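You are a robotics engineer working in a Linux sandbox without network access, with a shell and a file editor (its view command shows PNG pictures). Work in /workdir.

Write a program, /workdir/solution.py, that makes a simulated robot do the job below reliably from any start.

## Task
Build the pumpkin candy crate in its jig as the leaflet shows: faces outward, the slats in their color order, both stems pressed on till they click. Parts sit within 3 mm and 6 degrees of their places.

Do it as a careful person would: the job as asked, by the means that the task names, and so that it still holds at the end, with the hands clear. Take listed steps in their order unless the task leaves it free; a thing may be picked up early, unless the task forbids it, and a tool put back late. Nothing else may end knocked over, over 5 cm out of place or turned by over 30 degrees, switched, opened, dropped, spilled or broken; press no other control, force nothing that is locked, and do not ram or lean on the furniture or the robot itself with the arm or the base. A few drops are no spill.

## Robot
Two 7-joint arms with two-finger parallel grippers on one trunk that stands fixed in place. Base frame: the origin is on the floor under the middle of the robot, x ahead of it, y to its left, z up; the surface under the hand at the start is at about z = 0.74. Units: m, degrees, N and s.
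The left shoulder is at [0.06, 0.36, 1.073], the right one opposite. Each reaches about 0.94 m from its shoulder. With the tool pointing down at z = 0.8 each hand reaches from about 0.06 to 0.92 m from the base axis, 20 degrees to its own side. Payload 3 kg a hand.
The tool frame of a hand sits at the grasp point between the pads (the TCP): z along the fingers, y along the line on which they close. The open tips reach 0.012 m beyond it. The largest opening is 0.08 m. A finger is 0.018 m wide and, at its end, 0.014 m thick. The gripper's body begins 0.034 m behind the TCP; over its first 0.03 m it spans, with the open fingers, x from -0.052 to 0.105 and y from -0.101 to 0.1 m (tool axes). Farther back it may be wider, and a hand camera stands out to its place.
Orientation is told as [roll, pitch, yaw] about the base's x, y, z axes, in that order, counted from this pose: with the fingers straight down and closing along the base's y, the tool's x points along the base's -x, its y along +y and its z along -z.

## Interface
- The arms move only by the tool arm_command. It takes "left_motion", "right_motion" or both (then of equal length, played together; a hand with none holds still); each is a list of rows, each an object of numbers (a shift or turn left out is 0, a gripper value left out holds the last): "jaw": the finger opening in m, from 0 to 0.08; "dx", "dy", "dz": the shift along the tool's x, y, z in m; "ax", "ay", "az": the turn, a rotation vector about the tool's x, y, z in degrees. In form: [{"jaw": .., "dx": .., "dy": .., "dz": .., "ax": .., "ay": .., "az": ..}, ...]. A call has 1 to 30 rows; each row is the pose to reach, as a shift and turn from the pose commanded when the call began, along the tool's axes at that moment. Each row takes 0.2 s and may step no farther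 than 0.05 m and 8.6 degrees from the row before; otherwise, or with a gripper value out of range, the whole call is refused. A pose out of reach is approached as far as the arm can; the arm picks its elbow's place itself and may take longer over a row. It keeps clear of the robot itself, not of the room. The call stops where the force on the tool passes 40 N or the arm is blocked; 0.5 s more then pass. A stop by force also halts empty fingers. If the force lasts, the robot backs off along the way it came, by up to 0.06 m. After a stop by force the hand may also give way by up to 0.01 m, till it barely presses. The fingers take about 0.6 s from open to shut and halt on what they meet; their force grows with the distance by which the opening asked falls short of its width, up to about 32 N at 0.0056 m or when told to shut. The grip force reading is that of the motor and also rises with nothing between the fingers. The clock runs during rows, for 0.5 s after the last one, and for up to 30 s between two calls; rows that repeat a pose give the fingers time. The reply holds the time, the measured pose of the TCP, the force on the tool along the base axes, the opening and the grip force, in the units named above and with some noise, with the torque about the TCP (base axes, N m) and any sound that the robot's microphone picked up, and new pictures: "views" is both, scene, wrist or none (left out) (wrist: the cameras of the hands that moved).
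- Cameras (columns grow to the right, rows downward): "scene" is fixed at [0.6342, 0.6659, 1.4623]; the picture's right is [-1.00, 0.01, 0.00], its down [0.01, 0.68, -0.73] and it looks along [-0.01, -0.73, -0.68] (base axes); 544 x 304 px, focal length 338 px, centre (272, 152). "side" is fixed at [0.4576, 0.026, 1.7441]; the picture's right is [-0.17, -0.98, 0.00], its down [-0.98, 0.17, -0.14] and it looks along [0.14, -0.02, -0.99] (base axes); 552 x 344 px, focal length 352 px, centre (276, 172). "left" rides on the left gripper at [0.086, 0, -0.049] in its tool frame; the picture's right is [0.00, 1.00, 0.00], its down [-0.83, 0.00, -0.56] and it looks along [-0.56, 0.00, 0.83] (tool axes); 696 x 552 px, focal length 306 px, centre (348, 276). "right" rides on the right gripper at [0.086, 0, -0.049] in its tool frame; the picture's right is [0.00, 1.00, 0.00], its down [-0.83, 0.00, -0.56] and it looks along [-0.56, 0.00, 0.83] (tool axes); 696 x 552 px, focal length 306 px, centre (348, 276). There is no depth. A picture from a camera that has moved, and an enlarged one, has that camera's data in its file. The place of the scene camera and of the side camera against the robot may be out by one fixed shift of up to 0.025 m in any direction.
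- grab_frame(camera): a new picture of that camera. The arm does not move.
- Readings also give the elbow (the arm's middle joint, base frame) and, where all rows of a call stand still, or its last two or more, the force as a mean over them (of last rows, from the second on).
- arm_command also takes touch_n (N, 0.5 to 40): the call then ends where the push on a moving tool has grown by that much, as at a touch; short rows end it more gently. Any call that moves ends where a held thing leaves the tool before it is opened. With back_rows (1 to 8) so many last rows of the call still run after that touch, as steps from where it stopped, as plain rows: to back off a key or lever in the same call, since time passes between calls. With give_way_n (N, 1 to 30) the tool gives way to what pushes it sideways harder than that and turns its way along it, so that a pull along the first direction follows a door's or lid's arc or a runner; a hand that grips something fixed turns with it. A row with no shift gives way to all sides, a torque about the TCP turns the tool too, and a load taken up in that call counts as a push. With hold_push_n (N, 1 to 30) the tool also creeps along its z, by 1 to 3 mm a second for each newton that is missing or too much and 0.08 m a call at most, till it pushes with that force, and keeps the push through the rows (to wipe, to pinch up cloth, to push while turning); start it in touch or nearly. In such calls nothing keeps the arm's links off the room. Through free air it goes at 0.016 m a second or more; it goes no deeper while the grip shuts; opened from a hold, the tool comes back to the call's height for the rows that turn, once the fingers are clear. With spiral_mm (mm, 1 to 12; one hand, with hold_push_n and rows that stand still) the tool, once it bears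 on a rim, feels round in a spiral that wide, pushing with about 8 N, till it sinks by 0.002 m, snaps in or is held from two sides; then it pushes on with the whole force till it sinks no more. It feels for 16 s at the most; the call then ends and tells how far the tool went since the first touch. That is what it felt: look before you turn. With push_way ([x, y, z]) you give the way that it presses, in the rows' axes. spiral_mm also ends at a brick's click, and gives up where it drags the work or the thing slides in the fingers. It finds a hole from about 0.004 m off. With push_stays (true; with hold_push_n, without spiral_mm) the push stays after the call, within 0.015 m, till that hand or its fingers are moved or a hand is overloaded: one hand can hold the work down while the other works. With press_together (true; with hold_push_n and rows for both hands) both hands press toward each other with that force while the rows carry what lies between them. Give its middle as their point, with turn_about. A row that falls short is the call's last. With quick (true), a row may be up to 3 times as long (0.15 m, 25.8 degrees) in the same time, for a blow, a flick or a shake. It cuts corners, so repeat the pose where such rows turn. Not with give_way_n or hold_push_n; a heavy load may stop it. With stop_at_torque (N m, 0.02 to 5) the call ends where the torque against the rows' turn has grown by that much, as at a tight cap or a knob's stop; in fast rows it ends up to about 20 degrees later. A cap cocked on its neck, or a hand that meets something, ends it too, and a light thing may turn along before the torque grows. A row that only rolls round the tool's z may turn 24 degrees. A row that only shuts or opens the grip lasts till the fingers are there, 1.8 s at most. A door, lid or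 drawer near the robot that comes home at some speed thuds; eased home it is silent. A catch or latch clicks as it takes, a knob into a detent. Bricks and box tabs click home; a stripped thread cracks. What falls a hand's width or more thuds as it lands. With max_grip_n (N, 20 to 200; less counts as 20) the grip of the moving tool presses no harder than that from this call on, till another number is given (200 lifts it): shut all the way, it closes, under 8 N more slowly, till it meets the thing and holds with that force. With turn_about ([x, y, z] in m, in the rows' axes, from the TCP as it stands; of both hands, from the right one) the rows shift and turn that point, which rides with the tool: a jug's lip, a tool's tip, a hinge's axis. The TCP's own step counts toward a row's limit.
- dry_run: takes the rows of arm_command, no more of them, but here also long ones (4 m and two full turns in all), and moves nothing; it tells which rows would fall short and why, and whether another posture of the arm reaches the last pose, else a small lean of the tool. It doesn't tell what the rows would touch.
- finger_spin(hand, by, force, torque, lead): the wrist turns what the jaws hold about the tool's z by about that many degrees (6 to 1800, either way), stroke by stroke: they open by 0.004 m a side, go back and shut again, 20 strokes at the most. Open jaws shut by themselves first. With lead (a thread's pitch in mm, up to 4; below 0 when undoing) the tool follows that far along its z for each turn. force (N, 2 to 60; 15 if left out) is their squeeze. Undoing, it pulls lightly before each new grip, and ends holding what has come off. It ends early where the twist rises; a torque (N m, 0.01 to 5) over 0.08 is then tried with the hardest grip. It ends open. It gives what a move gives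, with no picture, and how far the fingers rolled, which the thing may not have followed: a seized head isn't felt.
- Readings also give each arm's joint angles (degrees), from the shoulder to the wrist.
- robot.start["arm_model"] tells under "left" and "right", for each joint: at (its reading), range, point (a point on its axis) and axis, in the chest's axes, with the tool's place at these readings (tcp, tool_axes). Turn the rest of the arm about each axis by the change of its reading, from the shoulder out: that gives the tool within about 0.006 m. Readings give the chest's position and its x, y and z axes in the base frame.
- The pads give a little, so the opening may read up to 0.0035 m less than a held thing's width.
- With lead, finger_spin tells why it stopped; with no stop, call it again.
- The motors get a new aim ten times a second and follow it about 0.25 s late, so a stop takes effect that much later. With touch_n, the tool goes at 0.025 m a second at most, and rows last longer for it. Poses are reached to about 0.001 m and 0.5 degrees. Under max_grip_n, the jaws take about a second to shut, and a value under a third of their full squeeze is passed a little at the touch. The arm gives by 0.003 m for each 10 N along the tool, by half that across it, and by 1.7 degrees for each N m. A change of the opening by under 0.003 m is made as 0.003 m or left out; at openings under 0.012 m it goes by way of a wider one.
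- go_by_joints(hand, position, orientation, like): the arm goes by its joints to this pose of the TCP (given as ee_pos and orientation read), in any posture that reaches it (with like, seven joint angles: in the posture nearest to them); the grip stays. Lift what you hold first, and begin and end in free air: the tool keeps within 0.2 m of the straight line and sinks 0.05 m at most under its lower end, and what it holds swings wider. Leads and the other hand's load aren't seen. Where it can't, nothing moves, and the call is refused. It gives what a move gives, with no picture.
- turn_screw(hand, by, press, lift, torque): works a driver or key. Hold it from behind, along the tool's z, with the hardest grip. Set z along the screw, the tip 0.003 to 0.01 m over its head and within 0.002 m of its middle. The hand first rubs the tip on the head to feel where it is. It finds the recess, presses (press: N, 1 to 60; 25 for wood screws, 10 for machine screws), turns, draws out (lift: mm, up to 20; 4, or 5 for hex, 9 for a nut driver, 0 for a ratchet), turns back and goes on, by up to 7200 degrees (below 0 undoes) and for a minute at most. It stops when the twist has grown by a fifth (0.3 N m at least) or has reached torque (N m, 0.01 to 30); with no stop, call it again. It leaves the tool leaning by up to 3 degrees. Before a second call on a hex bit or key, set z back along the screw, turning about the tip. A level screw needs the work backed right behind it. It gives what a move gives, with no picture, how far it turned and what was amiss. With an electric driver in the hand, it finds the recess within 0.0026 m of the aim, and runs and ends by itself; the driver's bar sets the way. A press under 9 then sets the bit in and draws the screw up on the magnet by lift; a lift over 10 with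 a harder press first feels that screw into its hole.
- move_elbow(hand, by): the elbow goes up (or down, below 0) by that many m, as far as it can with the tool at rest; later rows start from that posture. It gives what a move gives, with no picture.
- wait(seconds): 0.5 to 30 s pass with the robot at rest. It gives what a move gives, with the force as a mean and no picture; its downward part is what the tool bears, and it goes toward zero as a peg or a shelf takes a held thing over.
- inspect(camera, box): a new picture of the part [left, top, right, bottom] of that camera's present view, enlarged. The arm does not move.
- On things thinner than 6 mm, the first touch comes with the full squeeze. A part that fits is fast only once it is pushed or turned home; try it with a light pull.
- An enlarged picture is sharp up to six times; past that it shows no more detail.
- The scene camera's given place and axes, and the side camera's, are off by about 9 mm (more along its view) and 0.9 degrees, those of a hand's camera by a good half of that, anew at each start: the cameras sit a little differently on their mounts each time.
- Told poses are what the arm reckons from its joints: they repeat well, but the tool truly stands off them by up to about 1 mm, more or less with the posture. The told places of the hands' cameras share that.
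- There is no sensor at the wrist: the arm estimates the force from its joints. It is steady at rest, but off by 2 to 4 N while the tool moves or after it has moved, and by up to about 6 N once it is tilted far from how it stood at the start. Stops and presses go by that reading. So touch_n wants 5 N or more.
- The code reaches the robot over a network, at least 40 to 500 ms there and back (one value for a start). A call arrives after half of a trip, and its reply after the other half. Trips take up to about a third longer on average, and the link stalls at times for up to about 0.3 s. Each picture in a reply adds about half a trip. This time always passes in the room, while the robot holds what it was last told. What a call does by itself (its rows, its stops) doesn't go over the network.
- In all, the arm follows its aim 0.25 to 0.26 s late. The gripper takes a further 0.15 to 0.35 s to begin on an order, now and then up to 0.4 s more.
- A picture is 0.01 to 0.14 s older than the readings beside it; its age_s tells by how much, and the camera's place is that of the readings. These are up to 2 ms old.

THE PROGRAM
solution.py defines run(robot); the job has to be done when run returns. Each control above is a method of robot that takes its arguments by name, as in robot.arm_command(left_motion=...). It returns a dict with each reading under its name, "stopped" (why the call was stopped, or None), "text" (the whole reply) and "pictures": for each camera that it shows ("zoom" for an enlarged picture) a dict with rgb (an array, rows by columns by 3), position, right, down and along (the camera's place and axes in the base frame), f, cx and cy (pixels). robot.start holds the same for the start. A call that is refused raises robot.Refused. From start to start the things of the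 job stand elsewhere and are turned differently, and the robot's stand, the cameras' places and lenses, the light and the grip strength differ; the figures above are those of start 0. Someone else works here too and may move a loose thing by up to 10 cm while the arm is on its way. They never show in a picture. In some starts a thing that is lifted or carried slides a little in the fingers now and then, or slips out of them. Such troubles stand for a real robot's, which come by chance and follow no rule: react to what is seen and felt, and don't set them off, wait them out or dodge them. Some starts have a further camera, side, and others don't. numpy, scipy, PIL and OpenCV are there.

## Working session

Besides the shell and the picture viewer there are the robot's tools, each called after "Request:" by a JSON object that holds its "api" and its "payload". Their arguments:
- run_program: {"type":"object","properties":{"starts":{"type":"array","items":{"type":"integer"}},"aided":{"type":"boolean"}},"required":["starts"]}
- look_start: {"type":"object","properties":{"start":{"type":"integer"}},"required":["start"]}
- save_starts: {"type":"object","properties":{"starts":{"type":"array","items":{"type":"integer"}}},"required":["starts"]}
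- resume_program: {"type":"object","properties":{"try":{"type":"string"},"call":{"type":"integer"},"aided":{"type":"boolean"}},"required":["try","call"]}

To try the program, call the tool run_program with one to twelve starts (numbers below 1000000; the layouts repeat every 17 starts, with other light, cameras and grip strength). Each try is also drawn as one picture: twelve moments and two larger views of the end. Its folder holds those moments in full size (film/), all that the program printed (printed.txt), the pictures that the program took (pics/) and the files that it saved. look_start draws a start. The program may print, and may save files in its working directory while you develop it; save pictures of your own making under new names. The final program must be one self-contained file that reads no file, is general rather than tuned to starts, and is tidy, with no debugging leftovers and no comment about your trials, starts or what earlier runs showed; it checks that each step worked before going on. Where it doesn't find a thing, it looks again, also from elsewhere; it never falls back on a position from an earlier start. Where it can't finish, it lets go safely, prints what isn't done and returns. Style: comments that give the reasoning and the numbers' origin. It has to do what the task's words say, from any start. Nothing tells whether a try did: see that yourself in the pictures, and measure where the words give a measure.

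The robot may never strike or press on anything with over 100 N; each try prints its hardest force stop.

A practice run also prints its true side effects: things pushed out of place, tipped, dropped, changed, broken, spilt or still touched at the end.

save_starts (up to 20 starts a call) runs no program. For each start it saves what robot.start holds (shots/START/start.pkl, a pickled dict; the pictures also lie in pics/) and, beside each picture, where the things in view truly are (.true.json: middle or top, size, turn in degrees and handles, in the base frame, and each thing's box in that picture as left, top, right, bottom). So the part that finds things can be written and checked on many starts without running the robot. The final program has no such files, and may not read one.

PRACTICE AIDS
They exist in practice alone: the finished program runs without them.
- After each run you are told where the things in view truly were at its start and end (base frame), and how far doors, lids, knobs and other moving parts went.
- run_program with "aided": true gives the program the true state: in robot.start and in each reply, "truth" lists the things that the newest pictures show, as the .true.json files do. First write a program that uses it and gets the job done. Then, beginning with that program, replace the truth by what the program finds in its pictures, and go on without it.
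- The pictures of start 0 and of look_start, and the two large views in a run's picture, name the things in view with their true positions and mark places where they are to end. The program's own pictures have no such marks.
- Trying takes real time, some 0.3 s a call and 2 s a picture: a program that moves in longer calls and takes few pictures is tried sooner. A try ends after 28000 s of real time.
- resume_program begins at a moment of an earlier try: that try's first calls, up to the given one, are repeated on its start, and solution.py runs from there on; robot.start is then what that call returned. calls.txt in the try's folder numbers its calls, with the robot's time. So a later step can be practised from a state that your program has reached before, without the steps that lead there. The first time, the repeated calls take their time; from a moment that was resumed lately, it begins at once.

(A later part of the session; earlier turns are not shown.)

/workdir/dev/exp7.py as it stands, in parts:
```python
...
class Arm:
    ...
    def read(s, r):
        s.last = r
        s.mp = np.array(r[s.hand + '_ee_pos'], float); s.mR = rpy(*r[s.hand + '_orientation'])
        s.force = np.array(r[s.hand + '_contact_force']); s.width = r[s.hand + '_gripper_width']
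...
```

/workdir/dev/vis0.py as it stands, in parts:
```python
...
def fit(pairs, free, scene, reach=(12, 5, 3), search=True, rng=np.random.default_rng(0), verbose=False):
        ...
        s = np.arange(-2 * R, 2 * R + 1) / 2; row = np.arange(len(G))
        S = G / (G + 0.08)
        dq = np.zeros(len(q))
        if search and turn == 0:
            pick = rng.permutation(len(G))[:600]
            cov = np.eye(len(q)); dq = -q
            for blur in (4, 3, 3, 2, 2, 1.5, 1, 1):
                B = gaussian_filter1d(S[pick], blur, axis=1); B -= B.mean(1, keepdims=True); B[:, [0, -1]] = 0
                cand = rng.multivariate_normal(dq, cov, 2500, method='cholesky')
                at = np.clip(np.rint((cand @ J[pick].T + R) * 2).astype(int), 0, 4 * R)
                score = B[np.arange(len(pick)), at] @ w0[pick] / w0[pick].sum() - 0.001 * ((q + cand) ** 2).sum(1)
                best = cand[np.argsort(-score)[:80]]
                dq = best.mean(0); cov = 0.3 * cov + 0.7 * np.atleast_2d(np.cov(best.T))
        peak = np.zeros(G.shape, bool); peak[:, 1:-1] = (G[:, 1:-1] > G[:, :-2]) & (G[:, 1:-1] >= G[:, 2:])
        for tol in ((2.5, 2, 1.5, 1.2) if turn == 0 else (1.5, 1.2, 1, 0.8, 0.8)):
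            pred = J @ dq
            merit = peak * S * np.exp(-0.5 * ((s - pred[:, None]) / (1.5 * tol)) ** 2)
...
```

```bash
cd /workdir
mkdir -p src; cat > src/a_geometry.py <<'E'
"""Builds the pumpkin candy crate in its jig.

The program keeps a model of the kit and fits its edges to the hand cameras' pictures. Each part
is picked by whichever hand and grip has room, lined up over its seat under both cameras, lowered,
and looked at again before the next one is begun.

Lengths are in mm and angles in degrees. Places are in the kit's frame: its origin is the middle
of the crate floor's top, y runs along the floor toward the slat rails, and z is up.
"""
from dataclasses import dataclass, field
from itertools import product

import cv2
import numpy as np
from scipy.ndimage import gaussian_filter1d
from scipy.spatial import ConvexHull
from scipy.spatial.transform import Rotation

RNG = np.random.default_rng(0)


class Trouble(Exception):
    """A step did not come out as it should."""


# ---------------------------------------------------------------- poses and shapes

def pose(x=0.0, y=0.0, z=0.0, roll=0.0, pitch=0.0, yaw=0.0):
    T = np.eye(4)
    T[:3, :3] = Rotation.from_euler('xyz', [roll, pitch, yaw], degrees=True).as_matrix()
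    T[:3, 3] = x, y, z
    return T


def nudge(v):
    """The pose (or poses) of a shift followed by a rotation vector."""
    v = np.asarray(v, float)
    T = np.tile(np.eye(4), v.shape[:-1] + (1, 1))
    T[..., :3, :3] = Rotation.from_rotvec(v[..., 3:], degrees=True).as_matrix()
    T[..., :3, 3] = v[..., :3]
    return T


def offset(A, B):
    """The shift and rotation vector that lead from pose A to pose B, in A's axes."""
    D = inv(A) @ B
    return np.r_[D[:3, 3], Rotation.from_matrix(D[:3, :3]).as_rotvec(degrees=True)]


def apart(A, B):
    """The distance and the angle between two poses."""
    return np.linalg.norm(offset(A, B).reshape(2, 3), axis=1)


def raised(T, height):
    T = T.copy()
    T[2, 3] += height
    return T


def put(T, X):
    return np.asarray(X) @ T[:3, :3].T + T[:3, 3]


inv = np.linalg.inv


class Shape:
    """A solid made of convex pieces, each given by its corners, with a point on every mm of its edges."""

    def __init__(self, *pieces):
        self.planes, rows = [], []
        for corners in pieces:
            hull = ConvexHull(corners)
            self.planes.append(np.unique(hull.equations.round(5), axis=0))
            for i, k in product(range(len(hull.simplices)), range(3)):
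                j = hull.neighbors[i, k]
                sides = hull.equations[[i, j], :3]
                if i < j and sides[0] @ sides[1] < 0.9999:
                    a, b = corners[np.delete(hull.simplices[i], k)]
                    n = int(np.ceil(np.linalg.norm(b - a)))
                    rows += [np.r_[a + (s + 0.5) / n * (b - a), (b - a) / n, sides.ravel()] for s in range(n)]
        rows = np.array(rows)
        X, _, n1, n2 = np.split(rows, 4, axis=1)
        # Where two pieces meet flush, the solid goes on past one face only: that is no edge.
        inside = [self.distance(X + 0.3 * way) < 0 for way in (n1 - n2, n2 - n1, n1 + n2)]
        seam = (inside[0] ^ inside[1]) & ~inside[2]
        # Facets of a round surface meet at under 30 degrees; they show only as its outline.
        sharp = (n1 * n2).sum(1) < 0.85
        self.sharp = sharp[~(seam & sharp)]
        self.points, self.steps, self.n1, self.n2 = np.split(rows[~(seam & sharp)], 4, axis=1)
        self.corners = np.vstack(pieces)
        self.low, self.high = self.corners.min(0), self.corners.max(0)

    def distance(self, X):
        """At least how far the points are outside the solid; below 0 inside."""
        return np.min([(X @ P[:, :3].T + P[:, 3]).max(1) for P in self.planes], axis=0)

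    def hides(self, X, eye, swell):
        """Whether the solid, swollen by so much, stands between each point and the eye."""
        hit = np.zeros(len(X), bool)
        for P in self.planes:
            a, b = X @ P[:, :3].T + P[:, 3] - swell, P[:, :3] @ eye + P[:, 3] - swell
            t = a / np.where(a == b, 1e-9, a - b)
            enters = np.where(a > 0, np.where(b < 0, t, 2), 0).max(1)
            leaves = np.where((a <= 0) & (b > 0), t, 1).min(1)
            hit |= enters < leaves
        return hit


def box(x, y, z, chamfer=0.0):
    """Corners of a box; each size is a (from, to) pair, or a length about the origin."""
    spans = np.array([(-v / 2, v / 2) if np.isscalar(v) else v for v in (x, y, z)], float)
    inset = np.array([chamfer, -chamfer])
    return np.unique([c for keep in np.eye(3) for c in product(*(spans + np.outer(1 - keep, inset)))], axis=0)


def slab(outline, y0, y1):
    return np.array([(x, y, z) for x, z in outline for y in (y0, y1)], float)


def lathe(*rings):
    a = np.radians(np.arange(0, 360, 15))
    return np.vstack([np.c_[r * np.cos(a), r * np.sin(a), np.full(len(a), z)] for r, z in rings])


def mirrored(outline):
    return outline + [(-x, z) for x, z in outline]


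class Body:
    """A frame, with or without a shape, that may ride on another one."""

    def __init__(self, T, shape=None, parent=None):
        self.T, self.shape, self.parent = T, shape, parent

    @property
    def world(self):
        return self.T if self.parent is None else self.parent.world @ self.T

    def ride_on(self, parent):
        self.T, self.parent = self.world if parent is None else inv(parent.world) @ self.world, parent


def clearance(these, those, enough=30.0):
    """The narrowest gap between two sets of bodies. Convex solids first meet at an edge of one of them."""
    gap = enough
    for a, b in product(these, those):
        D = inv(b.world) @ a.world
        for T, probe, solid in ((D, a.shape, b.shape), (inv(D), b.shape, a.shape)):
            C = put(T, probe.corners)
            if np.maximum(C.min(0) - solid.high, solid.low - C.max(0)).max() > gap:
                break
            X = put(T, probe.points[::3])
            X = X[np.maximum(X - solid.high, solid.low - X).max(1) < gap]
            if len(X):
                gap = min(gap, solid.distance(X).min())
    return gap


E
cat > src/b_model.py <<'E'
# ---------------------------------------------------------------- the kit and the hands
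# Sizes are measured from calibrated close-up pictures, to about 0.3 mm where parts mate.

DOWN = pose(pitch=180)  # the tool with its fingers straight down, closing along y
BOARD_Z, TABLE_Z, FLOOR_Z = -20, -29, 769  # the last is the floor's top in the robot's frame

# The floor has a mortise for each end and a slot for each divider: (y, half width, half length).
HOLES = [(-82, 10.5, 30.5), (-24, 3.4, 25.4), (24, 3.4, 25.4), (82, 10.5, 30.5)]
BRIDGES = np.reshape([-105] + [y + s * w for y, w, _ in HOLES for s in (-1, 1)] + [105], (-1, 2))
FLOOR = Shape(*[box(124, span, (-20, 0)) for span in BRIDGES],
              *[box(sorted((s * l, s * 62)), (y - w, y + w), (-20, 0)) for y, w, l in HOLES for s in (-1, 1)])
BOARD = Shape(box((-210, 110), 660, (TABLE_Z, BOARD_Z)))
RACK = Shape(box((-209, 83), (-304.5, -160.5), (BOARD_Z, -2)))
CLEATS = Shape(box(153, 164, (BOARD_Z, -8)), box(86, 239, (BOARD_Z, -8)))
RAILS = Shape(*[box((-196, 56), (y - 9, y + 9), (BOARD_Z, -7)) for y in (179, 291)])
RESTS = Shape(*[box((-172, -140), (y - 7, y + 7), (BOARD_Z, -3)) for y in (-50, 50)],
              *[box((-167, -143), (y - 12, y + 12), (BOARD_Z, -7)) for y in (-122, 122)])
TABLE = Shape(box((-330, 400), 1400, (TABLE_Z - 30, TABLE_Z)))

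# An end stands on its shoulder with its face toward +y. Its back has two grooves for the slats
# and a notch for the dowel, all 9 deep; its top has the stem's hole.
PUMPKIN = [(58, 0), (62, 15), (68, 27), (73.5, 40), (75, 55), (73, 70), (68, 83), (60, 94), (51.4, 101),
           (44.6, 106), (33, 110.5), (20, 112), (6.4, 112)]
END = Shape(slab(mirrored(PUMPKIN), -1, 10), box(60, 20, (-15, 0)), box(12.8, (-10, -1), (0, 98.5)),
            *[slab([(s * x, z) for x, z in piece], -10, -1) for s in (-1, 1)
              for piece in (PUMPKIN[:9] + [(51.4, 0)], PUMPKIN[9:] + [(6.4, 0), (44.6, 0)])])
STEM_HOLE = pose(0, 4.5, 112)
SLAT = Shape(box(160, 6, 26, chamfer=1.2))
DIVIDER = Shape(slab(mirrored([(42.5, 0), (42.5, 63), (35.5, 70)]), -3, 3), box(50, 6, (-15, 0)))
DOWEL = Shape(lathe((6, -80), (6, 80))[:, [2, 1, 0]])
STEM = Shape(lathe((3, -9), (3, 0)), lathe((13, 0), (13, 3), (8.5, 6)), lathe((8.5, 6), (7.5, 27), (6, 29)))

# The hand in its tool frame: the palm, one finger, and what rides on the palm and behind it.
PALM = Shape(box(38, 202, (-105, -35)))
FINGER = Shape(np.vstack([box(18, (0, 14), (11, 12)), box(21, (0, 25), (-35, -20))]))
WRIST = Shape(box((-52, -19), 32, (-80, -45)),
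              slab([(71, -63), (97, -50), (109, -69), (85, -82)], -15, 15),
              slab([(19, -91), (19, -99), (80, -69), (80, -77)], -15, 15),
              lathe((31, -92), (31, -108)), lathe((44, -108), (60, -125), (60, -260)))
MOUNT = pose(86, 0, -49, roll=-34.2, yaw=90)  # the hand camera, before it is calibrated


@dataclass
class Grip:
    """A way to hold a part: the tool's pose on it, the width between the pads, and how unwelcome it is."""
    T: np.ndarray
    width: float
    cost: float


def grips(width, spots, tilts, frame=np.eye(4)):
    """Grips that close along the frame's y at the (x, z, cost) spots, with the camera on either side."""
    return [Grip(frame @ pose(x, 0, z, pitch=tilt) @ pose(yaw=yaw) @ DOWN, width, cost + 0.1 * abs(tilt))
            for (x, z, cost), tilt, yaw in product(spots, tilts, (0, 180))]


@dataclass
class Kind:
    name: str
    shape: Shape
    grips: list
    turns: list  # the turns after which the part is the same as before
    drop: float = 0.0  # how far over its seat it has to be let go


HALF_TURN = [pose(), pose(yaw=180)]
ANY_SIDE_UP = HALF_TURN + [pose(roll=180), pose(pitch=180)]
TILTS = (0, -10, 10, -20, 20, -30, 30)
KINDS = {kind.name: kind for kind in (
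    Kind('end', END, grips(20, [(0, 89, 0), (0, 93, 2)], TILTS), [pose()]),
    # The hand follows a slat down between the ends only if its camera hangs out over one of them.
    Kind('slat', SLAT, grips(6, [(x, 9, abs(x) / 20) for x in (0, -20, 20, -30, 30, -36, 36, -42, 42)], TILTS[:5]),
         ANY_SIDE_UP),
    # The palm cannot sink below the ends' tops, so a divider is held by its rim and falls the last bit.
    Kind('divider', DIVIDER, grips(6, [(x, 73, abs(x) / 20) for x in (0, -12, 12, -22, 22)], TILTS[:5]), HALF_TURN, 8),
    Kind('dowel', DOWEL, grips(12, [(x, 1, abs(x) / 10) for x in (0, -25, 25)], TILTS), HALF_TURN),
    Kind('stem', STEM, grips(23, [(0, 21, 0)], TILTS[:3]), [pose(yaw=a) for a in range(0, 360, 30)]))}


class Part(Body):
    def __init__(self, kind, T):
        super().__init__(T, KINDS[kind].shape)
        self.kind, self.name = KINDS[kind], kind


E
cat > src/c_vision.py <<'E'
# ---------------------------------------------------------------- pictures

class View:
    """A picture, the frame of the camera that took it, and the hands that stood in its way."""

    def __init__(self, picture, camera, hands):
        self.camera, self.hands, self.rgb = camera, hands, picture['rgb']
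        self.f, self.centre = picture['f'], np.array([picture['cx'], picture['cy']]) - 0.5
        self.size = np.array(self.rgb.shape[1::-1])
        # In logarithms an edge is as strong in shade as in light; the 25 keeps dark grain down.
        self.image = np.log(self.rgb.astype(np.float32) + 25)

    @property
    def eye(self):
        return self.camera.world[:3, 3]

    def pixels(self, X, frame=np.eye(4)):
        c = put(inv(self.camera.world) @ frame, X)
        return c[..., :2] / np.maximum(c[..., 2:], 1) * self.f + self.centre

    def within(self, uv):
        return ((uv > 4) & (uv < self.size - 5)).all(-1)

    def sees(self, X, scene, owner=None):
        """Which of the points lie in the picture with nothing before them."""
        seen = self.within(self.pixels(X))
        for body in scene + self.hands:
            back, k = inv(body.world), np.flatnonzero(seen)
            seen[k] = ~body.shape.hides(put(back, X[k]), put(back, self.eye), -0.2 if body is owner else 0.3)
        return seen

    def outline(self, body, scene):
        """Points every 5 pixels on the body's visible edges, with the edges' normals and weights."""
        shape, W = body.shape, body.world
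        to_eye = put(inv(W), self.eye) - shape.points
        front1, front2 = (shape.n1 * to_eye).sum(1) > 0, (shape.n2 * to_eye).sum(1) > 0
        i = np.flatnonzero((front1 ^ front2) | (front1 & shape.sharp))
        uv = self.pixels(shape.points[i], W)
        along = self.pixels(shape.points[i] + shape.steps[i], W) - uv
        length = np.linalg.norm(along, axis=1) + 1e-9
        k = np.flatnonzero(np.diff(np.cumsum(length * self.within(uv)) // 5, prepend=0))
        k = k[self.sees(put(W, shape.points[i[k]]), scene, body)]
        # A crease between two faces of one colour shows less surely than the outline does.
        weight = np.where((front1 ^ front2)[i[k]], 1.0, 0.5)
        return shape.points[i[k]], uv[k], (along / length[:, None])[k] @ [[0, 1], [-1, 0]], weight


def sample(image, uv):
    """The image's values at any array of pixel places."""
    flat = np.float32(uv).reshape(-1, 1, 2)
    values = [cv2.remap(image, flat[i:i + 30000], None, cv2.INTER_LINEAR, borderMode=cv2.BORDER_REPLICATE)
              for i in range(0, len(flat), 30000)]
    return np.concatenate(values).reshape(uv.shape[:-1] + image.shape[2:])


class Edges:
    """The edges that the model predicts in some views, each with the contrast found across it.

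    The contrast is sampled so many mm to either side, in at most 12 units of at least a pixel.
    """

    def __init__(self, pairs, scene, span):
        self.groups, rows, weights = [], [], []
        self.places = np.arange(-12, 12.1, 0.5)
        for view, body in pairs:
            X, uv, normal, weight = view.outline(body, scene)
            if len(X) > 3:
                unit = max(1.0, span / 12 * view.f / np.median(np.linalg.norm(put(body.world, X) - view.eye, axis=1)))
                image = view.image if unit < 1.5 else cv2.GaussianBlur(view.image, (0, 0), unit / 2)
                line = uv[:, None] + unit * self.places[:, None] * normal[:, None]
                along = unit * (normal @ [[0, 1], [-1, 0]])[:, None]
                colour = np.mean([sample(image, line + k * along) for k in range(-2, 3)], axis=0)
                rows.append(2 * np.linalg.norm(gaussian_filter1d(colour, 1.6, axis=1, order=1), axis=2))
                weights.append(weight)
                self.groups.append((view, body, X, uv, normal / unit))
        if not rows:
            raise Trouble('nothing of it is in view')
        self.contrast, self.weight = np.vstack(rows), np.concatenate(weights)
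        self.merit = self.contrast / (self.contrast + 0.08)  # wood grain stays under 0.08
        self.peak = np.pad((np.diff(self.contrast)[:, :-1] > 0) & (np.diff(self.contrast)[:, 1:] <= 0), ((0, 0), (1, 1)))

    def moved(self):
        """How far each edge has moved across itself since it was sampled."""
        return np.concatenate([((view.pixels(X, body.world) - uv) * n).sum(1) for view, body, X, uv, n in self.groups])

    def nearest(self, guess, tolerance):
        """The place of the likeliest edge near each guess, and how far to trust it."""
        closeness = np.exp(-0.5 * ((self.places - guess[:, None]) / (1.5 * tolerance)) ** 2)
        row, k = np.arange(len(guess)), (self.peak * self.merit * closeness).argmax(1).clip(1, len(self.places) - 2)
        a, b, c = (self.contrast[row, k + d] for d in (-1, 0, 1))
        found = self.places[k] + 0.25 * np.clip((a - c) / np.minimum(a - 2 * b + c, -1e-9), -1, 1)
        return found, self.merit[row, k] * self.peak[row, k] / (1 + ((found - guess) / tolerance) ** 2) ** 2

    def search(self, slopes, start):
        """The step from the start, in standard deviations, that lays most edges on contrast (cross-entropy search)."""
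        rows = RNG.permutation(len(slopes))[:600]
        weight = self.weight[rows] / self.weight[rows].sum()
        step, spread = -start, np.eye(len(start))
        for blur in (4, 3, 3, 2, 2, 1.5, 1, 1):
            gain = gaussian_filter1d(self.merit[rows], blur, axis=1)
            gain -= gain.mean(1, keepdims=True)
            gain[:, [0, -1]] = 0
            trials = RNG.multivariate_normal(step, spread, 1500, method='cholesky')
            at = np.rint(2 * (trials @ slopes[rows].T + 12)).astype(int).clip(0, len(self.places) - 1)
            score = gain[np.arange(len(rows)), at] @ weight - 0.001 * ((start + trials) ** 2).sum(1)
            best = trials[np.argsort(-score)[:60]]
            step, spread = best.mean(0), 0.3 * spread + 0.7 * np.atleast_2d(np.cov(best.T))
        return step


def fit(pairs, free, scene, spans):
    """Moves the free frames till the edges of the bodies lie on those in the views paired with them.

    free gives each frame's six standard deviations, in its own axes. There is one pass for each
    span (mm to either side of an edge); a span of 0 only polishes.
    """
    starts = {frame: frame.T for frame in free}
    sigma = np.concatenate(list(free.values()))
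    axes = np.diag(sigma)[sigma > 0]

    def place(q):
        for frame, D in zip(free, nudge((q @ axes).reshape(-1, 6))):
            frame.T = starts[frame] @ D

    q = np.zeros(len(axes))
    for span in spans:
        edges = Edges(pairs, scene, span)
        slopes = []
        for probe in 1e-3 * np.eye(len(q)):
            place(q + probe)
            slopes.append(edges.moved() / 1e-3)
        slopes = np.transpose(slopes)
        step = edges.search(slopes, q) if span else np.zeros(len(q))
        for tolerance in (2, 1.5, 1.2, 1, 0.8):
            found, trust = edges.nearest(slopes @ step, tolerance)
            weighted = slopes.T * (trust * edges.weight)
            step = np.linalg.solve(weighted @ slopes + np.eye(len(q)), weighted @ found - q)
        q = q + step
        place(q)


def support(views, body, scene):
    """How well the pictures bear out the body's edges, from 0 to 1."""
    edges = Edges([(view, body) for view in views], scene, 0)
    return np.average(edges.nearest(np.zeros(len(edges.weight)), 2)[1], weights=edges.weight)


def hunt(score, poses, spread, rounds):
    """Breeds the best-scoring poses, with ever less scatter, and gives them best first."""
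    for k in range(rounds):
        best = poses[np.argsort(-score(poses))[:200]]
        poses = np.vstack([best, best.repeat(9, 0) @ nudge(RNG.normal(size=(1800, 6)) * spread * 0.75 ** k)])
    return poses[np.argsort(-score(poses))]


E
```

```text
(no output)
```

```bash
cd /workdir; wc -l src/*; cat src/a_geometry.py src/b_model.py src/c_vision.py > /tmp/t.py; time python3 -c "
exec(open('/tmp/t.py').read())
for n in 'FLOOR END SLAT DIVIDER DOWEL STEM PALM WRIST FINGER TABLE'.split(): print(n,len(globals()[n].points),len(globals()[n].planes))
print(MOUNT.round(3))"; grep -h -A3 "fall short" -r runs/*/printed.txt | head -8 | cut -c1-600
```

```text
  160 src/a_geometry.py
   85 src/b_model.py
  155 src/c_vision.py
  400 total
FLOOR 2872 13
END 2989 7
SLAT 1536 1
DIVIDER 726 2
DOWEL 3936 1
STEM 1440 3
PALM 1240 1
WRIST 6792 5
FINGER 421 1
TABLE 8640 1
[[  0.     -0.827  -0.562  86.   ]
 [  1.      0.      0.      0.   ]
 [  0.     -0.562   0.827 -49.   ]
 [  0.      0.      0.      1.   ]]
{'stopped': None, 'text': 'left hand would fall short: row 1, 2, 3 (row 1: the arm is stretched; short by 0.049 m and 19.0 degrees; no clear posture reaches the last pose from here)', 'left hand would fall short': 'row 1, 2, 3 (row 1: the arm is stretched; short by 0.049 m and 19.0 degrees; no clear posture reaches the last pose from here)', 'truth': [{'name': 'pumpkin end', 'centre': [0.766, -0.18, 0.815], 'size': [0.02, 0.15, 0.127], 'yaw': 90.0, 'tilt': 0, 'foot_top_z': [0.752, 0.879]}, {'name': 'crate divider', 'centre': [0.606, -0.18, 0.794], 'size': [0.006, 0.085, 0.085], 'yaw': -90.0, '
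SHORT 0.0659 22.1 {'stopped': None, 'clock': 11.4, 'left_ee_pos': [0.7831, 0.0393, 0.9827], 'left_orientation': [-0.1, 1.9, 0.1], 'left_contact_force': [-0.7, 0.3, -0.5], 'left_wrist_torque': [0.15, 0.03, 0.05], 'left_gripper_width': 0.08, 'left_gripper_force': 0.0, 'left_joint angles': [21.4, 66.7, 8.6, 25.5, -7.0, 89.8, 25.2], 'left_elbow': [0.3559, 0.231, 1.123], 'left hand out of reach, approached as far as the arm can': 'row 1 (row 1: the arm is stretched; short by 0.022 m and 7.0 degrees)', "left joints allow a turn about the tool's z of": [240.0, -90.0]} clock: 11.4
left_ee_pos: [0.7831, 0.0393, 0.9827]
left_orientation: [-0.1, 1.9, 0.1]
real	0m1.017s
user	0m1.129s
sys	0m0.107s
```

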